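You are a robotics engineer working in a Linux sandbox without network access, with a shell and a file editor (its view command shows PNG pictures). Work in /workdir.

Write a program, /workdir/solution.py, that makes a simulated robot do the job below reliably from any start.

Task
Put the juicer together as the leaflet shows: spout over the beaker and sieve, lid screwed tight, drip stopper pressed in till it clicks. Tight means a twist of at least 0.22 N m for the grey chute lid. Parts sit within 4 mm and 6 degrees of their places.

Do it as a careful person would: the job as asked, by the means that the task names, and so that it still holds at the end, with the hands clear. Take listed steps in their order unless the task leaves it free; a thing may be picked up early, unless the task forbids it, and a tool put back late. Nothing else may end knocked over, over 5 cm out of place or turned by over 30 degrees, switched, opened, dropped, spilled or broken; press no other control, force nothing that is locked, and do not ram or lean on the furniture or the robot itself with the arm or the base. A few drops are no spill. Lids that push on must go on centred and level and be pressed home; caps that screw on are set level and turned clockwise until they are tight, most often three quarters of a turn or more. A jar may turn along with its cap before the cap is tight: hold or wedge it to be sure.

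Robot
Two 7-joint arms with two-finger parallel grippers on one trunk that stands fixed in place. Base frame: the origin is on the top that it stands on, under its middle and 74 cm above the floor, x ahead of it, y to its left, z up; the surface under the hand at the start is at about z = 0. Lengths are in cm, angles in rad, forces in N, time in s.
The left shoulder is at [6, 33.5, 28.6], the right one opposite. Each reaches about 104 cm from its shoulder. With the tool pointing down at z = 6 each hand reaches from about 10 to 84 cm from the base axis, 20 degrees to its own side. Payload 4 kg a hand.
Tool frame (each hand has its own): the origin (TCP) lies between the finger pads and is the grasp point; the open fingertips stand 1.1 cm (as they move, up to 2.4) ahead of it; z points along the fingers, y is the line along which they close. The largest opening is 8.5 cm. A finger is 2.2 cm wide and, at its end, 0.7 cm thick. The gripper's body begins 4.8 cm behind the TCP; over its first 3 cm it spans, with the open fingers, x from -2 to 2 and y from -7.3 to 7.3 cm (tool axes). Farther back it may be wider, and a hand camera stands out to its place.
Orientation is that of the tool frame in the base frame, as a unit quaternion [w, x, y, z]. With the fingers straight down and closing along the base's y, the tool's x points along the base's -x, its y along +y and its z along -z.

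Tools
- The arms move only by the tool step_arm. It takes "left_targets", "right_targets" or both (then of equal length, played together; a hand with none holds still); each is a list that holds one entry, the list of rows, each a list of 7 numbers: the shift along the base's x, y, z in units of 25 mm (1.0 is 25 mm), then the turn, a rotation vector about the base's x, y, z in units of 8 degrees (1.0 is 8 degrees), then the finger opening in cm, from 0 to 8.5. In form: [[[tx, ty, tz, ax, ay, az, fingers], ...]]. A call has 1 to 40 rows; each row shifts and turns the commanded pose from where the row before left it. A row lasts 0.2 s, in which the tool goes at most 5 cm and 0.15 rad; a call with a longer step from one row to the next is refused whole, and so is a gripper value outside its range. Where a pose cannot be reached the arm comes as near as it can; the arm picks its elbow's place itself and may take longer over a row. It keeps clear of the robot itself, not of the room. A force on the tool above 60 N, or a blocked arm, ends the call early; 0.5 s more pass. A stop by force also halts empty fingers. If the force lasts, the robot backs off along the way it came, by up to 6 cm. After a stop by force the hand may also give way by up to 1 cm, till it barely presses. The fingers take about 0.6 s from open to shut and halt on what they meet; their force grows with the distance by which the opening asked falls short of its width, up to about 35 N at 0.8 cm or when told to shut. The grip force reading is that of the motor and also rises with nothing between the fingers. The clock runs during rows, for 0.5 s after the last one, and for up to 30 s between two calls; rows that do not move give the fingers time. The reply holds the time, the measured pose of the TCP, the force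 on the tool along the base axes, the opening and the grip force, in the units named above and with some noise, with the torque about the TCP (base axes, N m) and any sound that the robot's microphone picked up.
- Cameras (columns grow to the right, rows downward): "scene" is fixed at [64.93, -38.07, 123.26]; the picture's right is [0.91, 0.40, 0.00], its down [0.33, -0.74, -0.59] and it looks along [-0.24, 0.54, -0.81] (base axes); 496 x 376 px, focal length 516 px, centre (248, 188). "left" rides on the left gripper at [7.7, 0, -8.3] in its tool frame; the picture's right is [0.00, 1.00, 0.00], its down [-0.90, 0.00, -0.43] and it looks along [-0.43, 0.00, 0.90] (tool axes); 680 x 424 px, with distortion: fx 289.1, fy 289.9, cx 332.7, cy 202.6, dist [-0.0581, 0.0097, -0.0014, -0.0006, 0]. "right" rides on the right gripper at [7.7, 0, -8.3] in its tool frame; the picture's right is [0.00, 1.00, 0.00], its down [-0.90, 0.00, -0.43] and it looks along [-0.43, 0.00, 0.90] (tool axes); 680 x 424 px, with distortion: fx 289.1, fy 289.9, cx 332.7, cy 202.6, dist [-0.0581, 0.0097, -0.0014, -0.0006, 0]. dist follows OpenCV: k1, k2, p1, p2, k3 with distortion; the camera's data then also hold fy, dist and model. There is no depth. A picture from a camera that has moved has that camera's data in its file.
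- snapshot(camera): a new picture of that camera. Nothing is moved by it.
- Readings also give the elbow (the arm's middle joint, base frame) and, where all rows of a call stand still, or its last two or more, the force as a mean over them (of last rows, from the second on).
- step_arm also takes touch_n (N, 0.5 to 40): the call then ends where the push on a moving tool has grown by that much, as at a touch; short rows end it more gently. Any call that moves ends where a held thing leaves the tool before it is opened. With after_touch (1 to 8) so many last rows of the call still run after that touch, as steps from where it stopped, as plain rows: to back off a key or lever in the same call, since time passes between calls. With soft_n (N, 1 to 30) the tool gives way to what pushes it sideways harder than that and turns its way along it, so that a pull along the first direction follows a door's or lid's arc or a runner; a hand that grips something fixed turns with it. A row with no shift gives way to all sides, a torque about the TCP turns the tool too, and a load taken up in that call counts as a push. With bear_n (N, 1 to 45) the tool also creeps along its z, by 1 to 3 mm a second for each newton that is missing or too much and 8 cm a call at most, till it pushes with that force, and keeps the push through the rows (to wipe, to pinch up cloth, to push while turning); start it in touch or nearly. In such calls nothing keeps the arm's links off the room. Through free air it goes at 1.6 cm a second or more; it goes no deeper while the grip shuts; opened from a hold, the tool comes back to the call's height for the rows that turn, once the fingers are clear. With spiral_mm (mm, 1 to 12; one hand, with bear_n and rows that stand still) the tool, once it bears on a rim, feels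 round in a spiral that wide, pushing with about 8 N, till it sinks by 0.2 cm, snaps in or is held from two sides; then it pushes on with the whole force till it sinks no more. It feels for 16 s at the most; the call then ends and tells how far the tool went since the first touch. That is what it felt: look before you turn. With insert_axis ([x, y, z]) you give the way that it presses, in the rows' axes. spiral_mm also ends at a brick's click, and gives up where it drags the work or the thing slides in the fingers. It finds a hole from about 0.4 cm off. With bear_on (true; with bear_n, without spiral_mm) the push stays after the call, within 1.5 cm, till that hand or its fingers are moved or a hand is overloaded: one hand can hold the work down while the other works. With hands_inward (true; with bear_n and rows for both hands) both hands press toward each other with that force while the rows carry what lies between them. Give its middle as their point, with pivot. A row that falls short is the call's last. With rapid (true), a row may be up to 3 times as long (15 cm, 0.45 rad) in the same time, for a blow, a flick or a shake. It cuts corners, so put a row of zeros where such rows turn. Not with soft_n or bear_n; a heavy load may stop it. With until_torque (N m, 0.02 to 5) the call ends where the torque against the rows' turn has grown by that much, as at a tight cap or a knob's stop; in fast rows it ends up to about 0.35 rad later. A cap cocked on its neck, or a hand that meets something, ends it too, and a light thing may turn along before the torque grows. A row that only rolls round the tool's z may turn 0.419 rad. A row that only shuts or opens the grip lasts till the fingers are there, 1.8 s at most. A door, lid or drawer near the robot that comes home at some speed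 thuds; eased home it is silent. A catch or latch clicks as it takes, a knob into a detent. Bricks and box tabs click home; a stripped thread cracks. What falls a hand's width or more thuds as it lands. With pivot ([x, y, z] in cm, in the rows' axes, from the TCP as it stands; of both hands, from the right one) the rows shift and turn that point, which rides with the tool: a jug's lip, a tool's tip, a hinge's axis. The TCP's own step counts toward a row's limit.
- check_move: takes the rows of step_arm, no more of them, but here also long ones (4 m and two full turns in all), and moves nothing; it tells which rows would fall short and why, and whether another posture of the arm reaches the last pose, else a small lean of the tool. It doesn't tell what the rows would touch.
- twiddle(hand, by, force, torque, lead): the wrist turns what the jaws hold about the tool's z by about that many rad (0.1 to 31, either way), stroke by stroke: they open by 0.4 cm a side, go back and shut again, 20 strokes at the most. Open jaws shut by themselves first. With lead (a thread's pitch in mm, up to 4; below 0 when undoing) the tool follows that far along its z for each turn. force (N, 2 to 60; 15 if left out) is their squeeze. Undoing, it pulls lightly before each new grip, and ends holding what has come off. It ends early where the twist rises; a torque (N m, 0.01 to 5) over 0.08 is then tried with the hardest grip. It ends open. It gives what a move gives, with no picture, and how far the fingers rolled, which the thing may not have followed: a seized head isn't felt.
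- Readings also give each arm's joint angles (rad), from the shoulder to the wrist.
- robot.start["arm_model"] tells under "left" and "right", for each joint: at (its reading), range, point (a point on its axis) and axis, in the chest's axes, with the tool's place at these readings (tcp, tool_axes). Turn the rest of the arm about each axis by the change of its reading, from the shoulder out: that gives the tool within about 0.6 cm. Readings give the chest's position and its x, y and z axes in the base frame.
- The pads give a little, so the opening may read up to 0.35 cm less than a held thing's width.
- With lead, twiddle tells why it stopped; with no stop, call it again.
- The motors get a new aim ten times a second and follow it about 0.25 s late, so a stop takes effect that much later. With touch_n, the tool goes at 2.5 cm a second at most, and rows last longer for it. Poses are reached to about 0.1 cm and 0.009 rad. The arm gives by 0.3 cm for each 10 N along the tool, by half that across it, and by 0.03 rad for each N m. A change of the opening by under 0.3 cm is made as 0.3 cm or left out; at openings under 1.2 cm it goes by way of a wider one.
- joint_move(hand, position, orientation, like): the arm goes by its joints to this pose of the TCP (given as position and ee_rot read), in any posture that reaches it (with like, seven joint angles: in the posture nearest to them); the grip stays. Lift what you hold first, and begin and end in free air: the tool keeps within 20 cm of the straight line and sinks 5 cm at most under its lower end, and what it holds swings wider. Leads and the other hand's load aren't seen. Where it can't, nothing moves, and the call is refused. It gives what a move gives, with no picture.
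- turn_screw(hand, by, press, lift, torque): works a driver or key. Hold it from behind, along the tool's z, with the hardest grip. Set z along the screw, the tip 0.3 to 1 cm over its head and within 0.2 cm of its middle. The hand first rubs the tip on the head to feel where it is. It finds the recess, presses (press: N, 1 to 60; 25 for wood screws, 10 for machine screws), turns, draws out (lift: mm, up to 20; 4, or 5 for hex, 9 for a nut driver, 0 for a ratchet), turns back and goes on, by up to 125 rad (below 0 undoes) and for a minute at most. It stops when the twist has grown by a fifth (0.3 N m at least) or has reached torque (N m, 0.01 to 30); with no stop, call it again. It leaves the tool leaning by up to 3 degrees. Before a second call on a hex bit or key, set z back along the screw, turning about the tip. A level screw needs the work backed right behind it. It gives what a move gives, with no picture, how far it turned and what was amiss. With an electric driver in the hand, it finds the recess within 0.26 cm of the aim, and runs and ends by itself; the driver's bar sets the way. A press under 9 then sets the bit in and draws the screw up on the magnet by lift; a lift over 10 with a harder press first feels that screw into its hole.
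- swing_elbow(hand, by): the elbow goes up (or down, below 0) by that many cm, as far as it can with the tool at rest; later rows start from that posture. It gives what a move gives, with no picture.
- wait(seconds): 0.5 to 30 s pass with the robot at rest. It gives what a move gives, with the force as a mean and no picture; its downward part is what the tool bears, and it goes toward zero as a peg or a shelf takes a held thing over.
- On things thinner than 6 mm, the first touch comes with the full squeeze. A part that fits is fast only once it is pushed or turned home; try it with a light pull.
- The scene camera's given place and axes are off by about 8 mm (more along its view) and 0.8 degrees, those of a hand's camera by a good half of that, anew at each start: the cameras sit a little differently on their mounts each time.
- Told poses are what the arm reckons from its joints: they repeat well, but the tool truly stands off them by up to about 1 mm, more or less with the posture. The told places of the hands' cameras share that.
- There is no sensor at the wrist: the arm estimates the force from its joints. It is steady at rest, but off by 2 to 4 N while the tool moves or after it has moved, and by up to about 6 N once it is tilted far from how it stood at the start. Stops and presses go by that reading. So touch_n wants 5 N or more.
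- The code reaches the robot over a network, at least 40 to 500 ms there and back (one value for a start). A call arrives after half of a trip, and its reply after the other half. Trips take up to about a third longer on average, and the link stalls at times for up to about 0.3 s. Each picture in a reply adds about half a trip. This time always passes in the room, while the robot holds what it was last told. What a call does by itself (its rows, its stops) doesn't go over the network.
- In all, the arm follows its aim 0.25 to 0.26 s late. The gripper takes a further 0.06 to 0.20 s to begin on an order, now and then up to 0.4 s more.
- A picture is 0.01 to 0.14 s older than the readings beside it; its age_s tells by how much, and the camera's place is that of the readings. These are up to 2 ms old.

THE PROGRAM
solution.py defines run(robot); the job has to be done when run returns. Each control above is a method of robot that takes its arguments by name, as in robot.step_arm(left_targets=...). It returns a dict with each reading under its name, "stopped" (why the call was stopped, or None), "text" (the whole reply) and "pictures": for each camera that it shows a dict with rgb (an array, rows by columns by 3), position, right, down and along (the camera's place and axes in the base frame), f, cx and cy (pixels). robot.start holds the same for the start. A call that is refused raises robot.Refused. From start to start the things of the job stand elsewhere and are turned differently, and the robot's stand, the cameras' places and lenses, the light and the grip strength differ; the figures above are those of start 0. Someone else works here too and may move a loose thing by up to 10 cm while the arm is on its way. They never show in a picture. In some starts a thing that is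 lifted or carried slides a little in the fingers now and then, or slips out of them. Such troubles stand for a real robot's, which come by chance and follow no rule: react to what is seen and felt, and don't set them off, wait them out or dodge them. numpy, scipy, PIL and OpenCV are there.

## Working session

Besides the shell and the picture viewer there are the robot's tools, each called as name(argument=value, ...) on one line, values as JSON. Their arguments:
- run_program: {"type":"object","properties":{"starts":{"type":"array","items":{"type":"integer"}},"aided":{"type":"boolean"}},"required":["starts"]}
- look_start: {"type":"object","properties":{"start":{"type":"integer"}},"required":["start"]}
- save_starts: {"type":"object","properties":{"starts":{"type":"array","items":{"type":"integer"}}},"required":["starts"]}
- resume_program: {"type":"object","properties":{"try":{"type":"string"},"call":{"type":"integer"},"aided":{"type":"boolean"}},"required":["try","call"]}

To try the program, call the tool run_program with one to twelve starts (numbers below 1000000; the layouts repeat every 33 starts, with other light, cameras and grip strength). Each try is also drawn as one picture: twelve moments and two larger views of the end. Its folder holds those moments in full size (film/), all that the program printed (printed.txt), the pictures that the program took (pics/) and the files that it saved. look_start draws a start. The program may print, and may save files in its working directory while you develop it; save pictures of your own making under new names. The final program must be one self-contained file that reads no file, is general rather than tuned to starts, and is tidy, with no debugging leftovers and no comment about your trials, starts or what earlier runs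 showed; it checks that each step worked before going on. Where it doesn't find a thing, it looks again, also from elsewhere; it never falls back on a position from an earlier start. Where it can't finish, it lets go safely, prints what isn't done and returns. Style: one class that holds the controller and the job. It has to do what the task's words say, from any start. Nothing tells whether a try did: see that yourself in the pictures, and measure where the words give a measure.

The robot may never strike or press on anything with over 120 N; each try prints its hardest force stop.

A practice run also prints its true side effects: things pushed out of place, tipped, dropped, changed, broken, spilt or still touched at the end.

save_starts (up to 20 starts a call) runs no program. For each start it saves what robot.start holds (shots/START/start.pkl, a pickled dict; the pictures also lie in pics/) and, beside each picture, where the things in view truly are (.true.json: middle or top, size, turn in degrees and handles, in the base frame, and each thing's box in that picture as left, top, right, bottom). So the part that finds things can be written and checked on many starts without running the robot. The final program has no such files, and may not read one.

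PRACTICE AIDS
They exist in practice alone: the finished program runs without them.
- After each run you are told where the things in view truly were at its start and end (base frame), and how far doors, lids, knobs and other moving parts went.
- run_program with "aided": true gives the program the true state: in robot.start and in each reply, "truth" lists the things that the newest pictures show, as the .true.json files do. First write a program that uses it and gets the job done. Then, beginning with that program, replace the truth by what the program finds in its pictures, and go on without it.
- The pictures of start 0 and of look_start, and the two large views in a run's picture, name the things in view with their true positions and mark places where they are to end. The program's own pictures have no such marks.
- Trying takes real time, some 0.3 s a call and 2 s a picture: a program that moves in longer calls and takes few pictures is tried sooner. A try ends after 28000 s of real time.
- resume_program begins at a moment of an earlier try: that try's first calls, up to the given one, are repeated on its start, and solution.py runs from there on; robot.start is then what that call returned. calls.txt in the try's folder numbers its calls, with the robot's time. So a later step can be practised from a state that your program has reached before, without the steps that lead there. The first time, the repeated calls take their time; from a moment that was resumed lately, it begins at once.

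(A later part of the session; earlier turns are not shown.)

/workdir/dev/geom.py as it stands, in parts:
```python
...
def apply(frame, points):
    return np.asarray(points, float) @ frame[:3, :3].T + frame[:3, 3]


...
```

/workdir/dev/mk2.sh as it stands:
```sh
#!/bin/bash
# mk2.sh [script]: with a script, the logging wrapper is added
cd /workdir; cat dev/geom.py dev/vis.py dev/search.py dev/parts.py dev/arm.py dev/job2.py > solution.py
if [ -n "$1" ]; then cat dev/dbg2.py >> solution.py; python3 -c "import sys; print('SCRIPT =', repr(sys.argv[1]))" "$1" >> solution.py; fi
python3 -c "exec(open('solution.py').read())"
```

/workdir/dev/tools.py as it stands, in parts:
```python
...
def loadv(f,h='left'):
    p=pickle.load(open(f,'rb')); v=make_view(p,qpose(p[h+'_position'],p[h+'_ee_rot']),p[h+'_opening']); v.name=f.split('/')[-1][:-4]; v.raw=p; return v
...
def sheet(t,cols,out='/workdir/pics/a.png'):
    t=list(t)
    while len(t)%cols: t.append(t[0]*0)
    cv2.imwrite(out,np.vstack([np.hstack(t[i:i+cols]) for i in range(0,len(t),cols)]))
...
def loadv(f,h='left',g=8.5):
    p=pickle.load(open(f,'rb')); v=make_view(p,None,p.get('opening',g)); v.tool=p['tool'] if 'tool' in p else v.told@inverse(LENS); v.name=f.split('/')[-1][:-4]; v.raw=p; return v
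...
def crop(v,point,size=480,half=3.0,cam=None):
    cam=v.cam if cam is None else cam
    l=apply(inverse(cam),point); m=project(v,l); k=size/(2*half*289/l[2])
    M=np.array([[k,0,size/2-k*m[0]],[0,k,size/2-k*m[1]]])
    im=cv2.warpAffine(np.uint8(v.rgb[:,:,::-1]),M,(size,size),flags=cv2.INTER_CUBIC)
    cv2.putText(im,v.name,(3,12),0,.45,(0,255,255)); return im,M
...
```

```bash
cd /workdir; awk '/stopper: in place/{f=1} f' runs/024_start128/log.txt | grep "^  \[" | grep -v "\] snap " | cut -c1-230 | head -12; echo; awk '/stopper: in place/{f=1} /seal: in place/{f=0} f' runs/026_start132/log.txt | grep -v "\] snap " | cut -c1-250; echo;  awk '/stopper: in place/{f=1} /seal: in place/{f=0} f' runs/026_start134/log.txt | grep -v "\] snap " | cut -c1-250
```

```text
  [142] 261s l  [41.89, 33.85, 14.98] yaw -165.2 tilt 3.9 F [-1.7, 0.0, 2.0] g 5.2 0.0 j4 1.94 j6 1.03 j7 0.41 el -15  
  [144] 263s l  [41.22, 33.68, 5.75] yaw -164.8 tilt 3.9 F [-1.6, -0.5, 1.2] g 5.2 0.2 j4 2.07 j6 0.80 j7 0.59 el -16  
  [146] 265s l {'touch_n': 8} [41.09, 33.51, 3.83] yaw -164.8 tilt 4.1 F [-0.8, 0.6, 1.3] g 5.2 0.1 j4 2.08 j6 0.76 j7 0.63 el -16  
  [147] 267s l  [41.08, 33.53, 3.94] yaw -165.1 tilt 3.9 F [-1.9, 0.1, 0.6] g 3.17 10.1 j4 2.08 j6 0.76 j7 0.64 el -16  stopped in row 1 (left hand): the held thing left the tool; the commanded pose is now the measured one
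  [148] 268s l  [41.08, 33.55, 3.84] yaw -165.1 tilt 3.9 F [-1.5, 1.1, 1.0] g 4.0 0.0 j4 2.09 j6 0.76 j7 0.64 el -16  
  [149] 270s l  [41.02, 33.59, 11.87] yaw -165.1 tilt 3.8 F [-1.1, 1.8, -0.5] g 4.0 0.1 j4 2.02 j6 0.94 j7 0.47 el -16  
  [150] 273s l  [42.81, 28.65, 19.67] yaw 110.0 tilt 0.3 F [-0.7, 1.6, 0.1] g 8.48 0.0 j4 1.90 j6 0.99 j7 1.46 el -9  
  [152] 277s l  [45.88, 35.34, 19.67] yaw -159.5 tilt 0.2 F [-1.5, 0.0, 0.6] g 8.48 0.1 j4 1.81 j6 1.12 j7 0.29 el -15  
  [154] 280s l  [39.15, 38.5, 19.67] yaw -70.3 tilt 0.2 F [0.2, 0.3, 0.3] g 8.48 0.0 j4 2.00 j6 1.25 j7 -0.85 el -23  
  [156] 284s lswing_elbow {'by': 30} [39.16, 38.51, 19.62] yaw -70.4 tilt 0.2 F [-0.7, 0.9, 0.0] g 8.48 0.1 j4 2.01 j6 0.93 j7 -1.50 el -6  
  [157] 288s l  [41.87, 33.8, 14.94] yaw -164.9 tilt 3.9 F [-1.3, 0.3, 1.4] g 5.2 0.0 j4 1.95 j6 0.94 j7 0.22 el -10  
  [159] 290s l  [41.31, 33.62, 5.6] yaw -164.8 tilt 3.9 F [0.2, 1.6, 1.4] g 5.2 0.0 j4 2.07 j6 0.72 j7 0.47 el -13  

>>> stopper: in place
seal plan w 3.6 pen 0.00 take 0.00 [41.04 33.36  4.09] tilt 4 yaw -165 put 11.82 [23.48 34.95 15.08] tilt 4 yaw -165
  [128] 251s l  [41.8, 33.55, 14.95] yaw -164.9 tilt 4.3 F [-0.3, -1.6, 1.3] g 5.21 0.1 j -0.3 0.4 -0.4 2.0 0.2 0.9 -0.4 el 5  
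   fit seal moved [-0.09  0.13 -0.01] [40.87 33.47  0.99] tilt 0 yaw -165 [0.93]
  [130] 252s l  [41.01, 33.45, 5.8] yaw -164.9 tilt 3.9 F [-2.2, -0.7, 2.0] g 5.21 0.1 j -0.2 0.6 -0.3 2.1 0.2 0.6 -0.5 el 5  
   fit seal moved [ 0.02 -0.02  0.01] [40.89 33.45  1.02] tilt 0 yaw -165 [0.89 0.89]
  [132] 254s l {'touch_n': 8} [40.94, 33.49, 3.86] yaw -164.9 tilt 3.9 F [-0.5, -1.3, 0.6] g 5.21 0.1 j -0.2 0.6 -0.3 2.1 0.3 0.5 -0.5 el 5  
  [133] 255s l  [40.98, 33.52, 3.93] yaw -164.9 tilt 3.8 F [-0.6, -1.2, 2.8] g 3.27 2.4 j -0.2 0.6 -0.3 2.1 0.3 0.5 -0.5 el 5  
  [134] 256s l  [40.96, 33.45, 6.92] yaw -164.9 tilt 3.8 F [-1.7, -0.8, -0.6] g 3.27 3.3 j -0.2 0.6 -0.3 2.1 0.2 0.6 -0.5 el 5  
  [135] 259s l  [23.51, 34.97, 19.47] yaw -165.4 tilt 3.9 F [-0.4, 0.1, 0.2] g 3.27 2.4 j -0.5 -0.1 -0.3 2.4 -0.0 0.9 -0.1 el -2  
  [136] 261s l {'touch_n': 7} [23.51, 34.97, 17.02] yaw -164.9 tilt 3.8 F [-1.5, -0.6, -0.7] g 3.43 8.6 j -0.5 -0.0 -0.3 2.4 -0.0 0.8 -0.1 el -1  
  [137] 262s l  [23.51, 34.97, 17.03] yaw -164.9 tilt 3.7 F [-1.5, -0.7, -0.8] g 3.46 38.4 j -0.5 -0.0 -0.3 2.4 -0.0 0.8 -0.1 el -1  
   grip seal [ 0.02  0.06 -0.04] [ 0.  -0.4 -0. ]  above 1.98 true [ 0.22 -0.03 -0.2 ] tilt 0 err [-0.15 -0.11  0.1 ] MOVED
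   fit bowl moved [ 0.13 -0.05  0.01] [23.53 34.88 11.01] tilt 0 yaw 0 [0.6]
  [139] 265s l {'touch_n': 7} [23.6, 34.96, 15.99] yaw -164.9 tilt 3.4 F [-1.4, -1.7, 1.2] g 3.46 37.8 j -0.5 -0.0 -0.3 2.4 -0.0 0.8 -0.1 el -0  stopped in row 6 (left hand): the force on the tool changed by as much as was asked; the commanded pose n
  [140] 269s l {'bear_n': 15, 'spiral_mm': 3, 'insert_axis': [0, 0, -1]} [23.57, 34.93, 15.46] yaw -164.8 tilt 3.8 F [-1.3, 0.0, 0.8] g 3.46 37.7 j -0.4 0.0 -0.3 2.5 -0.0 0.8 -0.1 el 0 ['the left tool went since the first touch: [-0.02, -0.02, -0.51]
   grip seal [ 0.03  0.07 -0.04] [ 0.  -0.1 -0. ]  above 0.41 true [ 0.15  0.03 -0.17] tilt 0 err [-0.08 -0.05  0.13] MOVED
  [142] 271s l  [23.55, 34.93, 17.01] yaw -164.8 tilt 3.8 F [-0.7, 0.2, -2.5] g 3.46 37.8 j -0.4 -0.0 -0.3 2.4 -0.0 0.8 -0.1 el -1  
   grip seal [ 0.    0.06 -0.03] [ 0.  -0.2 -0. ]  above 1.95 true [ 0.2  -0.06 -0.22] tilt 0 err [-0.13 -0.14  0.08] MOVED
   fit bowl moved [ 0.12 -0.05  0.  ] [23.52 34.88 11.  ] tilt 0 yaw -0 [0.33]
  [144] 273s l {'touch_n': 7} [23.5, 35.02, 15.49] yaw -165.4 tilt 3.6 F [-1.0, -2.9, -0.3] g 3.46 37.9 j -0.4 -0.0 -0.3 2.5 -0.0 0.7 -0.1 el -0  stopped in row 8 (left hand): the force on the tool changed by as much as was asked; the commanded pose 
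  [145] 280s l {'bear_n': 15, 'spiral_mm': 3, 'insert_axis': [0, 0, -1]} [23.46, 35.17, 15.43] yaw -165.7 tilt 3.9 F [-2.2, -2.1, -1.1] g 3.46 38.1 j -0.5 0.0 -0.3 2.5 -0.0 0.7 -0.1 el -0 ['the left tool went since the first touch: [-0.08, 0.15, -0.0
   grip seal [ 0.03  0.08 -0.04] [ 0.1 -0.1 -0. ]  above 0.38 true [ 0.17 -0.08 -0.2 ] tilt 1 err [-0.08 -0.16  0.1 ] MOVED
  [147] 281s l  [23.46, 35.17, 15.43] yaw -165.7 tilt 3.9 F [-1.6, -2.0, 1.0] g 4.29 0.0 j -0.5 0.0 -0.3 2.5 -0.0 0.7 -0.1 el -0  
  [148] 282s l  [23.45, 35.19, 22.38] yaw -165.7 tilt 3.7 F [-1.3, -0.9, -0.7] g 4.29 0.1 j -0.5 -0.2 -0.2 2.3 -0.1 1.1 0.0 el -2  
   fit seal moved [0.01 0.02 0.22] [23.43 35.04 12.4 ] tilt 1 yaw -166 [0.94]
   fit seal moved [ 0.03  0.02 -0.1 ] [23.45 35.05 12.46] tilt 1 yaw -166 [0.94]
   RESULT seal True [0.03 0.12 0.22] tilt 1 yaw -166 TRUE@149 [23.5, 35.1, 13.0] yaw 89.0 tilt 1 z [12.4, 13.7]
  [150] 284s l  [23.52, 35.04, 19.9] yaw -165.7 tilt 3.9 F [0.4, -1.2, 2.2] g 2.28 0.0 j -0.5 -0.1 -0.3 2.4 -0.1 1.0 -0.0 el -2  
  [151] 287s l {'touch_n': 6} [23.63, 35.02, 16.05] yaw -165.7 tilt 3.9 F [0.8, -1.0, -0.1] g 2.28 0.1 j -0.4 -0.0 -0.3 2.4 -0.0 0.8 -0.1 el -0  stopped in row 12 (left hand): the force on the tool changed by as much as was asked; the commanded pose 
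  [152] 288s l {'bear_n': 45} [23.54, 35.03, 15.77] yaw -165.6 tilt 2.9 F [-9.9, -1.3, 44.6] g 2.48 7.5 j -0.4 -0.0 -0.3 2.5 -0.0 0.8 -0.1 el -0  
  [153] 289s l  [23.5, 34.98, 16.97] yaw -165.5 tilt 3.5 F [-1.7, -0.8, -1.3] g 2.28 0.2 j -0.4 -0.1 -0.3 2.4 -0.0 0.8 -0.0 el -1  stopped in row 2 (left hand): the held thing left the tool; the commanded pose is now the measured one
  [154] 290s l  [23.5, 34.98, 22.73] yaw -165.5 tilt 3.1 F [0.1, -1.1, 0.9] g 2.28 0.1 j -0.4 -0.2 -0.2 2.3 -0.1 1.1 -0.0 el -2  
   fit seal moved [-0.01  0.02 -0.05] [23.41 35.01 12.13] tilt 1 yaw -166 [0.96]
   fit seal moved [-0.03  0.02 -0.07] [23.39 35.01 12.1 ] tilt 1 yaw -166 [0.96]
   RESULT seal True [ 0.    0.08 -0.05] tilt 1 yaw -166 TRUE@155 [23.5, 35.1, 12.8] yaw 89.0 tilt 0 z [12.1, 13.4]

>>> stopper: in place
seal plan w 3.6 pen 0.00 take 0.00 [41.05 33.58  3.91] tilt 4 yaw -165 put 11.83 [23.53 35.09 15.  ] tilt 4 yaw -165
  [124] 242s l  [41.86, 33.8, 14.83] yaw -165.2 tilt 4.1 F [0.9, 0.9, 0.1] g 5.21 0.0 j -0.2 0.4 -0.2 2.0 0.1 0.9 -0.3 el 3  
   fit seal moved [0.02 0.01 0.  ] [40.99 33.57  0.93] tilt 0 yaw -165 [0.94]
  [126] 244s l  [41.13, 33.62, 5.68] yaw -164.9 tilt 4.0 F [2.3, -0.1, 0.7] g 5.21 0.1 j -0.2 0.6 -0.2 2.1 0.1 0.6 -0.4 el 3  
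   fit seal moved [ 0.01 -0.    0.05] [41.   33.57  0.98] tilt 0 yaw -165 [0.94 0.92]
  [128] 246s l {'touch_n': 8} [41.07, 33.65, 3.84] yaw -164.8 tilt 4.0 F [0.9, 0.5, 0.9] g 5.21 0.0 j -0.2 0.6 -0.2 2.1 0.2 0.5 -0.4 el 3  
  [129] 247s l  [41.07, 33.62, 3.88] yaw -164.8 tilt 4.1 F [1.1, 1.3, 1.3] g 3.29 2.2 j -0.2 0.6 -0.2 2.1 0.2 0.5 -0.4 el 3  
  [130] 248s l  [41.07, 33.61, 6.93] yaw -164.8 tilt 4.0 F [0.8, 0.7, -1.0] g 3.29 2.3 j -0.2 0.5 -0.2 2.1 0.1 0.6 -0.4 el 3  
  [131] 252s l  [23.51, 35.07, 19.33] yaw -164.7 tilt 4.1 F [1.8, 1.7, 0.4] g 3.29 2.8 j -0.3 -0.1 -0.2 2.4 -0.0 0.9 -0.1 el -1  
  [132] 254s l {'touch_n': 7} [23.56, 35.09, 16.87] yaw -164.8 tilt 4.1 F [0.0, -0.4, 0.4] g 3.43 9.1 j -0.3 -0.0 -0.2 2.4 -0.0 0.8 -0.1 el -0  
  [133] 255s l  [23.58, 35.08, 16.86] yaw -164.8 tilt 3.8 F [-0.7, 0.3, 0.1] g 3.46 39.4 j -0.3 -0.0 -0.2 2.4 -0.0 0.8 -0.1 el -0  
   grip seal [ 0.01 -0.02 -0.03] [ 0.  -0.4 -0. ]  above 1.90 true [ 0.17  0.05 -0.23] tilt 0 err [0.01 0.08 0.04] MOVED
   fit bowl moved [ 0.15 -0.02  0.01] [23.6  35.04 10.93] tilt 0 yaw -1 [0.59]
  [135] 257s l {'touch_n': 7} [23.58, 35.09, 15.77] yaw -165.3 tilt 3.8 F [1.0, 1.9, -2.5] g 3.46 40.2 j -0.3 -0.0 -0.2 2.4 -0.0 0.8 -0.1 el -0  stopped in row 7 (left hand): the force on the tool changed by as much as was asked; the commanded pose n
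  [136] 266s l {'bear_n': 15, 'spiral_mm': 3, 'insert_axis': [0, 0, -1]} [23.76, 34.92, 15.54] yaw -165.4 tilt 4.5 F [0.1, 1.5, -0.3] g 3.46 39.1 j -0.3 0.0 -0.2 2.4 0.0 0.8 -0.1 el 0 ['the left tool went since the first touch: [0.1, -0.15, -0.19]'] 
   grip seal [-0.   -0.02 -0.01] [ 0.  0. -0.]  above 0.55 true [ 0.24  0.03 -0.15] tilt 1 err [-0.05  0.04  0.09] MOVED
  [138] 267s l  [23.65, 35.09, 16.82] yaw -165.4 tilt 4.1 F [2.0, -0.5, -2.4] g 3.46 39.1 j -0.3 -0.0 -0.2 2.4 -0.0 0.8 -0.1 el -0  
   grip seal [0.03 0.02 0.  ] [ 0. -0. -0.]  above 1.82 true [ 0.22  0.05 -0.17] tilt 0 err [0.01 0.03 0.06] MOVED
   fit bowl moved [0.14 0.02 0.  ] [23.58 35.08 10.92] tilt 0 yaw 0 [0.33]
  [140] 270s l {'touch_n': 7} [23.56, 35.08, 15.51] yaw -164.5 tilt 3.9 F [1.3, -0.6, -0.3] g 3.46 39.9 j -0.3 0.0 -0.2 2.5 -0.0 0.8 -0.1 el 0  stopped in row 9 (left hand): the force on the tool changed by as much as was asked; the commanded pose no
  [141] 278s l {'bear_n': 15, 'spiral_mm': 3, 'insert_axis': [0, 0, -1]} [23.76, 35.0, 15.38] yaw -164.9 tilt 4.8 F [0.7, -0.5, -0.5] g 3.46 39.7 j -0.3 0.0 -0.2 2.4 0.0 0.8 -0.2 el 0 ['the left tool went since the first touch: [0.2, -0.08, -0.13]'] 
   grip seal [0.03 0.02 0.  ] [ 0. -0.  0.]  above 0.38 true [ 0.25  0.01 -0.21] tilt 1 err [-0.02 -0.01  0.02] MOVED
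  [143] 279s l  [23.76, 35.0, 15.38] yaw -164.9 tilt 4.8 F [0.8, -0.1, -0.7] g 4.27 0.0 j -0.3 0.0 -0.2 2.4 0.0 0.8 -0.2 el 0  
  [144] 281s l  [23.77, 35.02, 22.4] yaw -164.8 tilt 4.7 F [1.9, 0.6, -1.0] g 4.27 0.1 j -0.3 -0.1 -0.2 2.3 -0.0 1.1 -0.1 el -1  
   fit seal moved [-0.07 -0.01  0.25] [23.6  34.99 12.35] tilt 1 yaw -165 [0.91]
   fit seal moved [-0.04 -0.01 -0.05] [23.63 34.99 12.42] tilt 2 yaw -165 [0.91]
   RESULT seal True [ 0.15 -0.08  0.25] tilt 1 yaw -165 TRUE@145 [23.7, 35.0, 13.1] yaw 90.0 tilt 1 z [12.4, 13.8]
  [146] 282s l  [23.65, 35.1, 19.77] yaw -164.9 tilt 4.8 F [1.4, -0.5, 0.9] g 2.27 0.1 j -0.3 -0.1 -0.2 2.3 -0.0 1.0 -0.1 el -1  
  [147] 286s l {'touch_n': 6} [23.69, 35.07, 16.1] yaw -164.9 tilt 4.8 F [0.4, 0.8, 0.2] g 2.27 0.1 j -0.3 0.0 -0.2 2.4 0.0 0.8 -0.1 el 0  stopped in row 12 (left hand): the force on the tool changed by as much as was asked; the commanded pose now li
  [148] 287s l {'bear_n': 45} [23.6, 35.0, 15.79] yaw -164.9 tilt 4.1 F [-7.9, -1.2, 47.5] g 2.52 8.0 j -0.3 -0.0 -0.2 2.4 -0.0 0.8 -0.1 el 0  
  [149] 288s l  [23.51, 35.11, 17.49] yaw -164.9 tilt 4.6 F [0.5, 1.0, 0.1] g 2.27 0.1 j -0.3 -0.0 -0.2 2.4 -0.0 0.9 -0.1 el -0  stopped in row 2 (left hand): the held thing left the tool; the commanded pose is now the measured one
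  [150] 289s l  [23.56, 34.97, 22.82] yaw -164.8 tilt 4.1 F [0.9, 0.6, -1.9] g 2.27 0.1 j -0.3 -0.2 -0.1 2.3 -0.0 1.1 -0.1 el -1  
   fit seal moved [ 0.04 -0.01 -0.03] [23.56 35.02 12.06] tilt 1 yaw -165 [0.96]
   fit seal moved [ 0.03 -0.01 -0.05] [23.55 35.02 12.04] tilt 1 yaw -165 [0.96]
   RESULT seal True [ 0.12 -0.05 -0.03] tilt 1 yaw -165 TRUE@151 [23.6, 35.0, 12.7] yaw 90.0 tilt 0 z [12.1, 13.4]
```

```bash
cd /workdir; ls runs/026_start131/v13*.pkl runs/026_start131/v14*.pkl; dev/mk2.sh "
restore(job,'026_start131/v133.pkl')
job.jaws['left']=3.2
for i in range(16):
    job.follow([shifted(job.tool(), -UP*0.2)], speed=0.2, touch_n=7)
    job.look()
    t=spy.truth['red seal']; log('      ', spy.true('seal'), apply(inverse(job.tool()), t['centre']).round(2))
"
```

```text
runs/026_start131/v131.pkl
runs/026_start131/v133.pkl
runs/026_start131/v142.pkl
runs/026_start131/v144.pkl
runs/026_start131/v146.pkl
runs/026_start131/v149.pkl
```

resume_program(try="026_start131", call=137, aided=true)

```text
start 131: the program ran to its end; ended at 321 s after 33 calls; force stops 0; side effects: none; picture: runs/027_start131/film.png
truly, at the start (base frame, cm): orange beaker middle [41.0, 17.5, 5.1], turned 90.0 degrees; black pulp cup middle [41.7, 51.7, 5.1], turned 90.0 degrees; white sieve middle [41.0, 26.5, 2.4], turned 90.0 degrees; grey juicing bowl middle [20.0, 6.6, 3.9], turned 90.0 degrees; red seal middle [41.0, 33.5, 1.6], turned 90.0 degrees; green wiper ring middle [33.0, 70.5, 3.9], turned 90.0 degrees; strainer basket middle [32.5, 0.5, 4.4], turned 90.0 degrees; brown auger middle [32.5, 10.5, 3.8], turned 90.0 degrees; cream hopper middle [33.9, 58.3, 3.0], turned 90.0 degrees; black pusher middle [21.5, 69.5, 5.3], turned 90.0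 degrees; yellow pulp gate middle [41.0, 45.3, 2.7], turned 90.0 degrees; grey chute lid middle [20.7, 57.8, 4.9], turned 90.0 degrees; orange drip stopper middle [41.0, 39.5, 2.4], turned 90.0 degrees; juicer base middle [23.5, 35.0, 8.2], turned 90.0 degrees; juicer board middle [29.5, 35.0, 1.1], turned 90.0 degrees
truly, at the end (base frame, cm): orange beaker middle [23.6, 25.1, 5.7], turned 45.0 degrees; black pulp cup middle [23.4, 44.9, 5.7], turned 105.0 degrees; white sieve middle [23.6, 25.2, 9.6], turned -15.0 degrees; grey juicing bowl middle [23.6, 35.1, 13.9], turned 91.0 degrees; red seal middle [23.6, 34.8, 13.4], turned 89.0 degrees; green wiper ring middle [33.0, 70.5, 3.9], turned 90.0 degrees; strainer basket middle [32.5, 0.5, 4.4], turned 90.0 degrees; brown auger middle [32.5, 10.5, 3.8], turned 90.0 degrees; cream hopper middle [33.9, 58.3, 3.0], turned 90.0 degrees; black pusher middle [21.5, 69.5, 5.3], turned 90.0 degrees; yellow pulp gate middle [23.4, 43.2, 14.3], turned 91.0 degrees; grey chute lid middle [20.7, 57.8, 4.9], turned 90.0 degrees; orange drip stopper middle [23.7, 26.4, 14.6], turned -4.0 degrees; juicer base middle [23.5, 35.0, 8.2], turned 90.0 degrees; juicer board middle [29.5, 35.0, 1.1], turned 90.0 degrees; juicer leaflet middle [-2.0, 63.5, 13.3], turned 82.0 degrees
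```

```bash
cd /workdir; grep -v "snap\|TRUE@[0-9]* .*z \[.*\] $" runs/027_start131/log.txt | cut -c1-220 | head -40; python3 - <<'E'
import sys
exec(open('/workdir/dev/tools.py').read())
import glob
T=[]
for f in sorted(glob.glob('/workdir/runs/027_start131/v*.pkl'))[:12]:
    v=loadv(f); T.append(crop(v,apply(v.tool,(0,0,2)),size=320,half=3.5)[0])
sheet(T,4)
E
```

```text
  [1] 296s l {'touch_n': 7} [23.67, 35.0, 19.2] yaw -164.9 tilt 4.1 F [0.9, -1.0, 1.4] g 3.28 2.5 j -0.6 -0.1 -0.4 2.4 -0.1 0.9 -0.0 el -2  
       TRUE@2 [23.6, 35.0, 16.4] yaw 90.0 tilt 0 z [15.8, 17.1] [ 0.13 -0.03  2.8 ]
  [3] 297s l {'touch_n': 7} [23.66, 35.01, 18.99] yaw -164.9 tilt 4.1 F [-0.3, -0.8, 1.0] g 3.28 3.0 j -0.6 -0.1 -0.4 2.4 -0.1 0.9 -0.0 el -2  
       TRUE@4 [23.6, 35.0, 16.2] yaw 90.0 tilt 0 z [15.6, 16.9] [ 0.14 -0.01  2.79]
  [5] 299s l {'touch_n': 7} [23.7, 35.0, 18.79] yaw -164.9 tilt 4.1 F [0.2, -1.2, 0.4] g 3.28 2.4 j -0.6 -0.1 -0.4 2.4 -0.1 0.9 -0.1 el -2  
       TRUE@6 [23.6, 35.0, 16.0] yaw 90.0 tilt 0 z [15.4, 16.7] [ 0.1  -0.03  2.79]
  [7] 300s l {'touch_n': 7} [23.67, 35.02, 18.57] yaw -164.9 tilt 4.1 F [0.4, -1.6, 2.0] g 3.28 2.3 j -0.6 -0.1 -0.4 2.4 -0.0 0.9 -0.1 el -1  
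       TRUE@8 [23.6, 35.0, 15.8] yaw 90.0 tilt 0 z [15.2, 16.5] [ 0.12 -0.01  2.77]
  [9] 302s l {'touch_n': 7} [23.69, 35.02, 18.43] yaw -164.9 tilt 4.1 F [-0.2, -0.7, 1.5] g 3.28 2.7 j -0.6 -0.1 -0.4 2.4 -0.0 0.9 -0.1 el -1  
       TRUE@10 [23.6, 35.0, 15.7] yaw 90.0 tilt 0 z [15.0, 16.3] [ 0.1  -0.01  2.73]
  [11] 303s l {'touch_n': 7} [23.68, 35.01, 18.2] yaw -164.9 tilt 4.1 F [2.2, -0.4, 1.4] g 3.19 0.1 j -0.6 -0.1 -0.4 2.4 -0.0 0.9 -0.1 el -1  
       TRUE@12 [23.6, 34.8, 13.4] yaw 89.0 tilt 17 z [12.1, 14.6] [0.21 0.17 4.8 ]
  [13] 305s l {'touch_n': 7} [23.72, 35.04, 18.11] yaw -164.9 tilt 4.0 F [0.8, -1.0, 0.5] g 3.19 0.1 j -0.6 -0.1 -0.4 2.4 -0.0 0.9 -0.1 el -1  stopped in row 1 (left hand): the held thing left the tool; the commanded pos
  [14] 306s l {'touch_n': 7} [23.72, 35.02, 17.98] yaw -164.9 tilt 4.0 F [0.5, -1.8, 0.6] g 3.19 0.0 j -0.6 -0.1 -0.4 2.4 -0.0 0.9 -0.1 el -1  
       TRUE@15 [23.6, 34.8, 13.4] yaw 89.0 tilt 17 z [12.1, 14.6] [0.14 0.17 4.58]
  [16] 307s l {'touch_n': 7} [23.71, 35.0, 17.79] yaw -164.9 tilt 4.1 F [-0.4, -1.4, 1.0] g 3.19 0.0 j -0.6 -0.1 -0.4 2.4 -0.0 0.9 -0.1 el -1  
       TRUE@17 [23.6, 34.8, 13.4] yaw 89.0 tilt 17 z [12.1, 14.6] [0.15 0.15 4.39]
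  [18] 309s l {'touch_n': 7} [23.63, 34.93, 17.63] yaw -164.9 tilt 4.1 F [0.4, -2.8, 1.6] g 3.19 0.0 j -0.6 -0.1 -0.4 2.4 -0.0 0.9 -0.1 el -1  
       TRUE@19 [23.6, 34.8, 13.4] yaw 89.0 tilt 17 z [12.1, 14.6] [0.24 0.11 4.22]
  [20] 310s l {'touch_n': 7} [23.67, 34.96, 17.41] yaw -164.9 tilt 4.1 F [0.0, -1.5, 2.4] g 3.19 0.0 j -0.6 -0.0 -0.4 2.4 -0.0 0.9 -0.1 el -1  
       TRUE@21 [23.6, 34.8, 13.4] yaw 89.0 tilt 17 z [12.1, 14.6] [0.18 0.13 4.01]
  [22] 312s l {'touch_n': 7} [23.66, 34.93, 17.21] yaw -164.9 tilt 4.1 F [0.4, -1.4, 1.1] g 3.19 0.0 j -0.6 -0.0 -0.4 2.4 -0.0 0.8 -0.1 el -1  
       TRUE@23 [23.6, 34.8, 13.4] yaw 89.0 tilt 17 z [12.1, 14.6] [0.18 0.1  3.81]
  [24] 314s l {'touch_n': 7} [23.62, 34.95, 17.02] yaw -164.9 tilt 4.1 F [-0.3, -1.2, 1.4] g 3.19 0.1 j -0.5 -0.0 -0.4 2.4 -0.0 0.8 -0.1 el -1  
       TRUE@25 [23.6, 34.8, 13.4] yaw 89.0 tilt 17 z [12.1, 14.6] [0.2  0.13 3.62]
  [26] 315s l {'touch_n': 7} [23.64, 34.93, 16.81] yaw -164.9 tilt 4.1 F [0.1, -1.0, 1.0] g 3.19 0.0 j -0.5 -0.0 -0.4 2.4 -0.0 0.8 -0.1 el -1  
       TRUE@27 [23.6, 34.8, 13.4] yaw 89.0 tilt 17 z [12.1, 14.6] [0.17 0.11 3.41]
  [28] 317s l {'touch_n': 7} [23.65, 34.95, 16.65] yaw -164.9 tilt 4.1 F [1.8, -2.2, 1.3] g 3.19 0.0 j -0.5 -0.0 -0.4 2.4 -0.0 0.8 -0.1 el -0  
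       TRUE@29 [23.6, 34.8, 13.4] yaw 89.0 tilt 17 z [12.1, 14.6] [0.14 0.12 3.25]
  [30] 318s l {'touch_n': 7} [23.65, 34.95, 16.44] yaw -164.9 tilt 4.1 F [-0.1, -2.5, 1.6] g 3.19 0.1 j -0.5 -0.0 -0.4 2.4 -0.0 0.8 -0.1 el -0  
       TRUE@31 [23.6, 34.8, 13.4] yaw 89.0 tilt 17 z [12.1, 14.6] [0.13 0.12 3.04]
  [32] 320s l {'touch_n': 7} [23.63, 34.96, 16.24] yaw -164.9 tilt 4.1 F [1.0, -2.8, 1.5] g 3.19 0.1 j -0.5 -0.0 -0.4 2.4 -0.0 0.8 -0.1 el -0  
       TRUE@33 [23.6, 34.8, 13.4] yaw 89.0 tilt 17 z [12.1, 14.6] [0.13 0.14 2.84]
END 
  pusher TRUE@33 [21.5, 69.5, 5.3] yaw 90.0 tilt 0 z [0.9, 9.7]
```

View /workdir/pics/a.png

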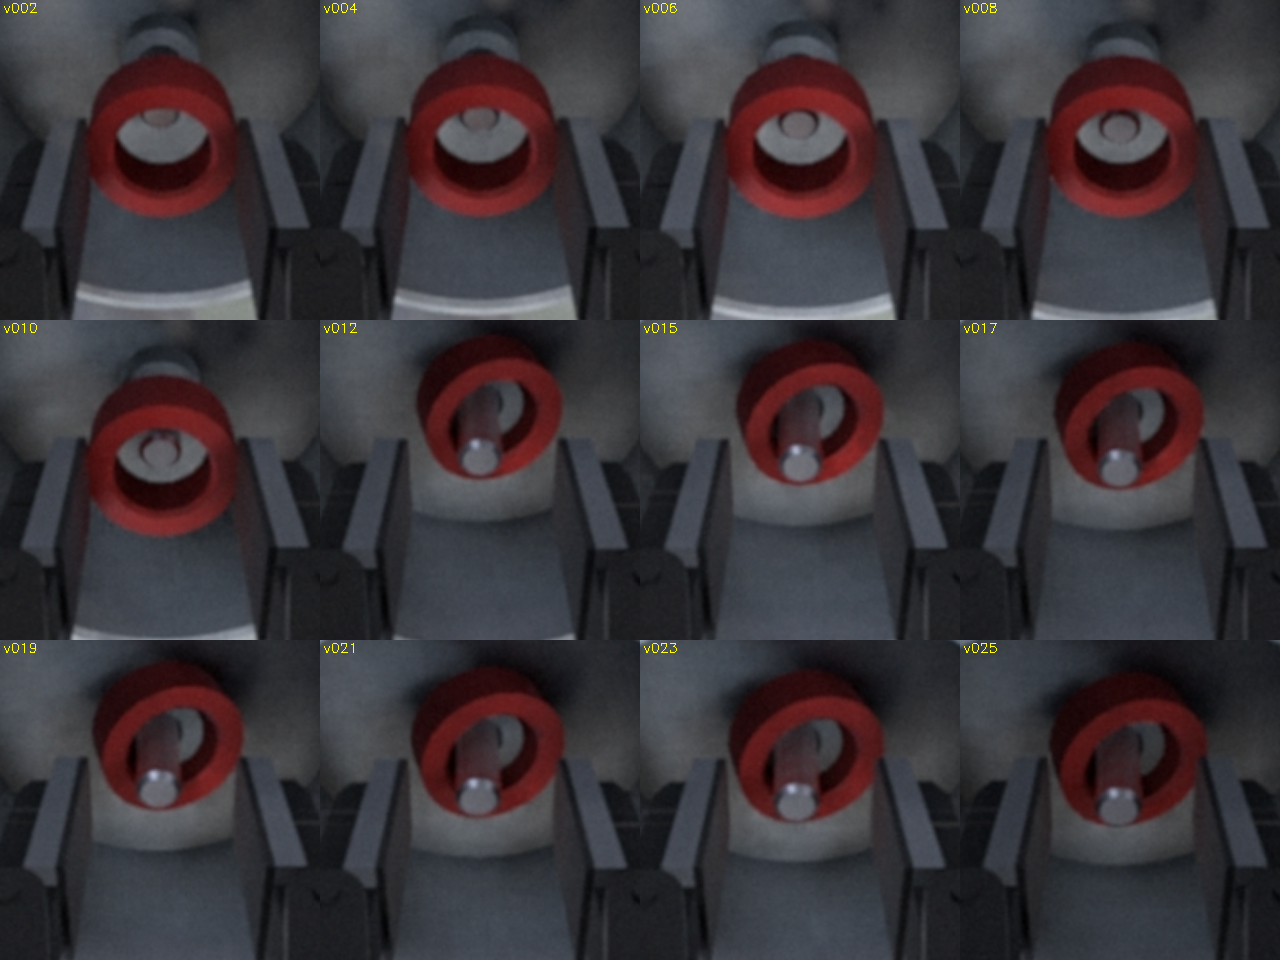

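```bash
cd /workdir; dev/mk2.sh "
restore(job,'026_start131/v146.pkl')
job.find('seal',0)
F=job.where['seal']; log(fmt(F), F[:3,2])
a=math.degrees(math.atan2(F[1,2],F[0,2]))
seat=job.seat('seal')
opts=[tips_at(apply(seat,UP*8),tool_axes(a+90+k,l),2.3) for k in (0,180) for l in (0,4,-4)]
o=job.obstacles('seal')
t=min(opts,key=lambda t: strain(shifted(t,-UP*6.7),2.3,o)); log([round(strain(shifted(t,-UP*6.7),2.3,o),1) for t in opts])
job.travel(t,jaws=2.3)
job.look(); log(spy.true('seal'))
home = tips_at(apply(seat, UP * 1.28), job.tool()[:3, :3], 2.3)
job.follow([shifted(home, UP * 2.5), shifted(home, -UP * 0.3)], speed=0.4, touch_n=6)
job.look(); log(spy.true('seal'))
for f in (10,20,45):
    job.follow([], rest=5, bear_n=f)
    job.look(); log(spy.true('seal'))
job.rise(7)
job.look(); log(spy.true('seal'), spy.true('bowl'))
"
```

```text
(no output)
```

resume_program(try="026_start131", call=140, aided=true)

```text
start 131: the program ran to its end; ended at 335 s after 19 calls; force stops 0; side effects: none; picture: runs/028_start131/film.png
truly, at the start (base frame, cm): orange beaker middle [41.0, 17.5, 5.1], turned 90.0 degrees; black pulp cup middle [41.7, 51.7, 5.1], turned 90.0 degrees; white sieve middle [41.0, 26.5, 2.4], turned 90.0 degrees; grey juicing bowl middle [20.0, 6.6, 3.9], turned 90.0 degrees; red seal middle [41.0, 33.5, 1.6], turned 90.0 degrees; green wiper ring middle [33.0, 70.5, 3.9], turned 90.0 degrees; strainer basket middle [32.5, 0.5, 4.4], turned 90.0 degrees; brown auger middle [32.5, 10.5, 3.8], turned 90.0 degrees; cream hopper middle [33.9, 58.3, 3.0], turned 90.0 degrees; black pusher middle [21.5, 69.5, 5.3], turned 90.0 degrees; yellow pulp gate middle [41.0, 45.3, 2.7], turned 90.0 degrees; grey chute lid middle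 [20.7, 57.8, 4.9], turned 90.0 degrees; orange drip stopper middle [41.0, 39.5, 2.4], turned 90.0 degrees; juicer base middle [23.5, 35.0, 8.2], turned 90.0 degrees; juicer board middle [29.5, 35.0, 1.1], turned 90.0 degrees
truly, at the end (base frame, cm): orange beaker middle [23.6, 25.1, 5.7], turned 45.0 degrees; black pulp cup middle [23.4, 44.9, 5.7], turned 105.0 degrees; white sieve middle [23.6, 25.2, 9.6], turned -15.0 degrees; grey juicing bowl middle [23.6, 35.1, 13.9], turned 91.0 degrees; red seal middle [23.6, 35.0, 12.8], turned 90.0 degrees; green wiper ring middle [33.0, 70.5, 3.9], turned 90.0 degrees; strainer basket middle [32.5, 0.5, 4.4], turned 90.0 degrees; brown auger middle [32.5, 10.5, 3.8], turned 90.0 degrees; cream hopper middle [33.9, 58.3, 3.0], turned 90.0 degrees; black pusher middle [21.5, 69.5, 5.3], turned 90.0 degrees; yellow pulp gate middle [23.5, 43.2, 14.3], turned 91.0 degrees; grey chute lid middle [20.7, 57.8, 4.9], turned 90.0 degrees; orange drip stopper middle [23.7, 26.4, 14.6], turned -4.0 degrees; juicer base middle [23.5, 35.0, 8.2], turned 90.0 degrees; juicer board middle [29.5, 35.0, 1.1], turned 90.0 degrees; juicer leaflet middle [-2.0, 63.5, 13.3], turned 82.0 degrees
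```

```bash
cd /workdir; grep -v "snap\|^  [a-z]* *TRUE\|^  [a-z]* $" runs/028_start131/log.txt | cut -c1-240 | head -40
```

```text
  [1] 304s l  [21.44, 39.73, 30.84] yaw -65.3 tilt 0.4 F [-0.7, -1.0, 1.2] g 8.53 0.0 j -1.1 -0.4 -0.4 2.1 -0.1 1.4 -1.3 el -10  
  [3] 308s l  [28.28, 37.16, 30.81] yaw -155.3 tilt 0.2 F [0.4, -2.0, 0.5] g 8.53 0.1 j -0.7 -0.2 -0.4 2.0 -0.1 1.3 -0.1 el -4  
  [5] 313s l  [25.72, 30.25, 30.87] yaw 115.0 tilt 0.2 F [1.6, -1.1, 0.3] g 8.53 0.1 j -0.3 -0.3 -0.3 2.1 -0.1 1.3 1.1 el -5  
   guesses seal 3s 0.03 [26.9 28.7  2. ] t88 | 0.03 [26.8 28.7  2.1] t91 | 0.02 [25.9 28.4  1.7] t179 | 0.02 [25.9 29.3  1.8] t0 TRUE@6 [23.6, 34.9, 13.6] yaw 90.0 tilt 0 z [13.0, 14.3]
   guesses seal 1s 0.83 [23.7 34.9 13.6] t2 | 0.65 [23.7 34.9 13.7] t21 TRUE@6 [23.6, 34.9, 13.6] yaw 90.0 tilt 0 z [13.0, 14.3]
[23.64 34.88 12.95] tilt 2 yaw 0 [0.038 0.009 0.999]
[np.float64(8.8), np.float64(10.7), np.float64(7.6), np.float64(8.3), np.float64(7.6), np.float64(9.4)]
  [7] 319s l  [23.62, 34.85, 22.46] yaw 103.2 tilt 3.9 F [1.3, -0.9, 1.2] g 2.29 0.1 j -0.3 -0.2 -0.2 2.3 0.0 1.0 1.4 el -2  
TRUE@8 [23.6, 34.9, 13.6] yaw 90.0 tilt 0 z [13.0, 14.3]
  [9] 324s l {'touch_n': 6} [23.71, 34.84, 16.52] yaw 103.1 tilt 3.9 F [0.9, -1.0, 1.0] g 2.29 0.0 j -0.2 -0.1 -0.2 2.5 0.1 0.8 1.3 el -1  stopped in row 18 (left hand): the force on the tool changed by as much as was asked; the commanded p
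TRUE@10 [23.6, 34.9, 13.4] yaw 90.0 tilt 4 z [12.6, 14.2]
  [11] 327s l {'bear_n': 10} [23.71, 34.89, 16.25] yaw 103.2 tilt 3.8 F [0.0, -2.9, 7.5] g 2.29 0.3 j -0.2 -0.1 -0.2 2.5 0.1 0.8 1.3 el -1  
TRUE@12 [23.6, 35.0, 13.2] yaw 90.0 tilt 3 z [12.4, 14.0]
  [13] 329s l {'bear_n': 20} [23.71, 34.97, 15.84] yaw 103.3 tilt 3.8 F [-2.8, 0.4, 19.0] g 2.35 2.4 j -0.2 -0.0 -0.2 2.5 0.1 0.7 1.3 el -0  
TRUE@14 [23.6, 35.0, 12.7] yaw 90.0 tilt 0 z [12.1, 13.4]
  [15] 332s l {'bear_n': 45} [23.76, 34.99, 15.81] yaw 103.2 tilt 3.5 F [-5.8, 3.7, 44.4] g 2.44 6.9 j -0.3 -0.0 -0.2 2.5 0.1 0.7 1.3 el -0  
TRUE@16 [23.6, 35.0, 12.7] yaw 90.0 tilt 0 z [12.1, 13.4]
  [17] 333s l  [23.57, 35.0, 17.5] yaw 103.2 tilt 3.8 F [0.1, -1.3, 0.5] g 2.29 0.1 j -0.3 -0.1 -0.2 2.4 0.1 0.8 1.3 el -1  stopped in row 2 (left hand): the held thing left the tool; the commanded pose is now the measured one
  [18] 335s l  [23.75, 34.98, 22.86] yaw 103.2 tilt 3.5 F [1.4, -0.5, 1.8] g 2.29 0.0 j -0.2 -0.2 -0.2 2.3 0.0 1.1 1.4 el -2  
TRUE@19 [23.6, 35.0, 12.8] yaw 90.0 tilt 0 z [12.1, 13.4] TRUE@19 [23.6, 35.1, 13.9] yaw 91.0 tilt 0 z [10.9, 16.9]
END 
```

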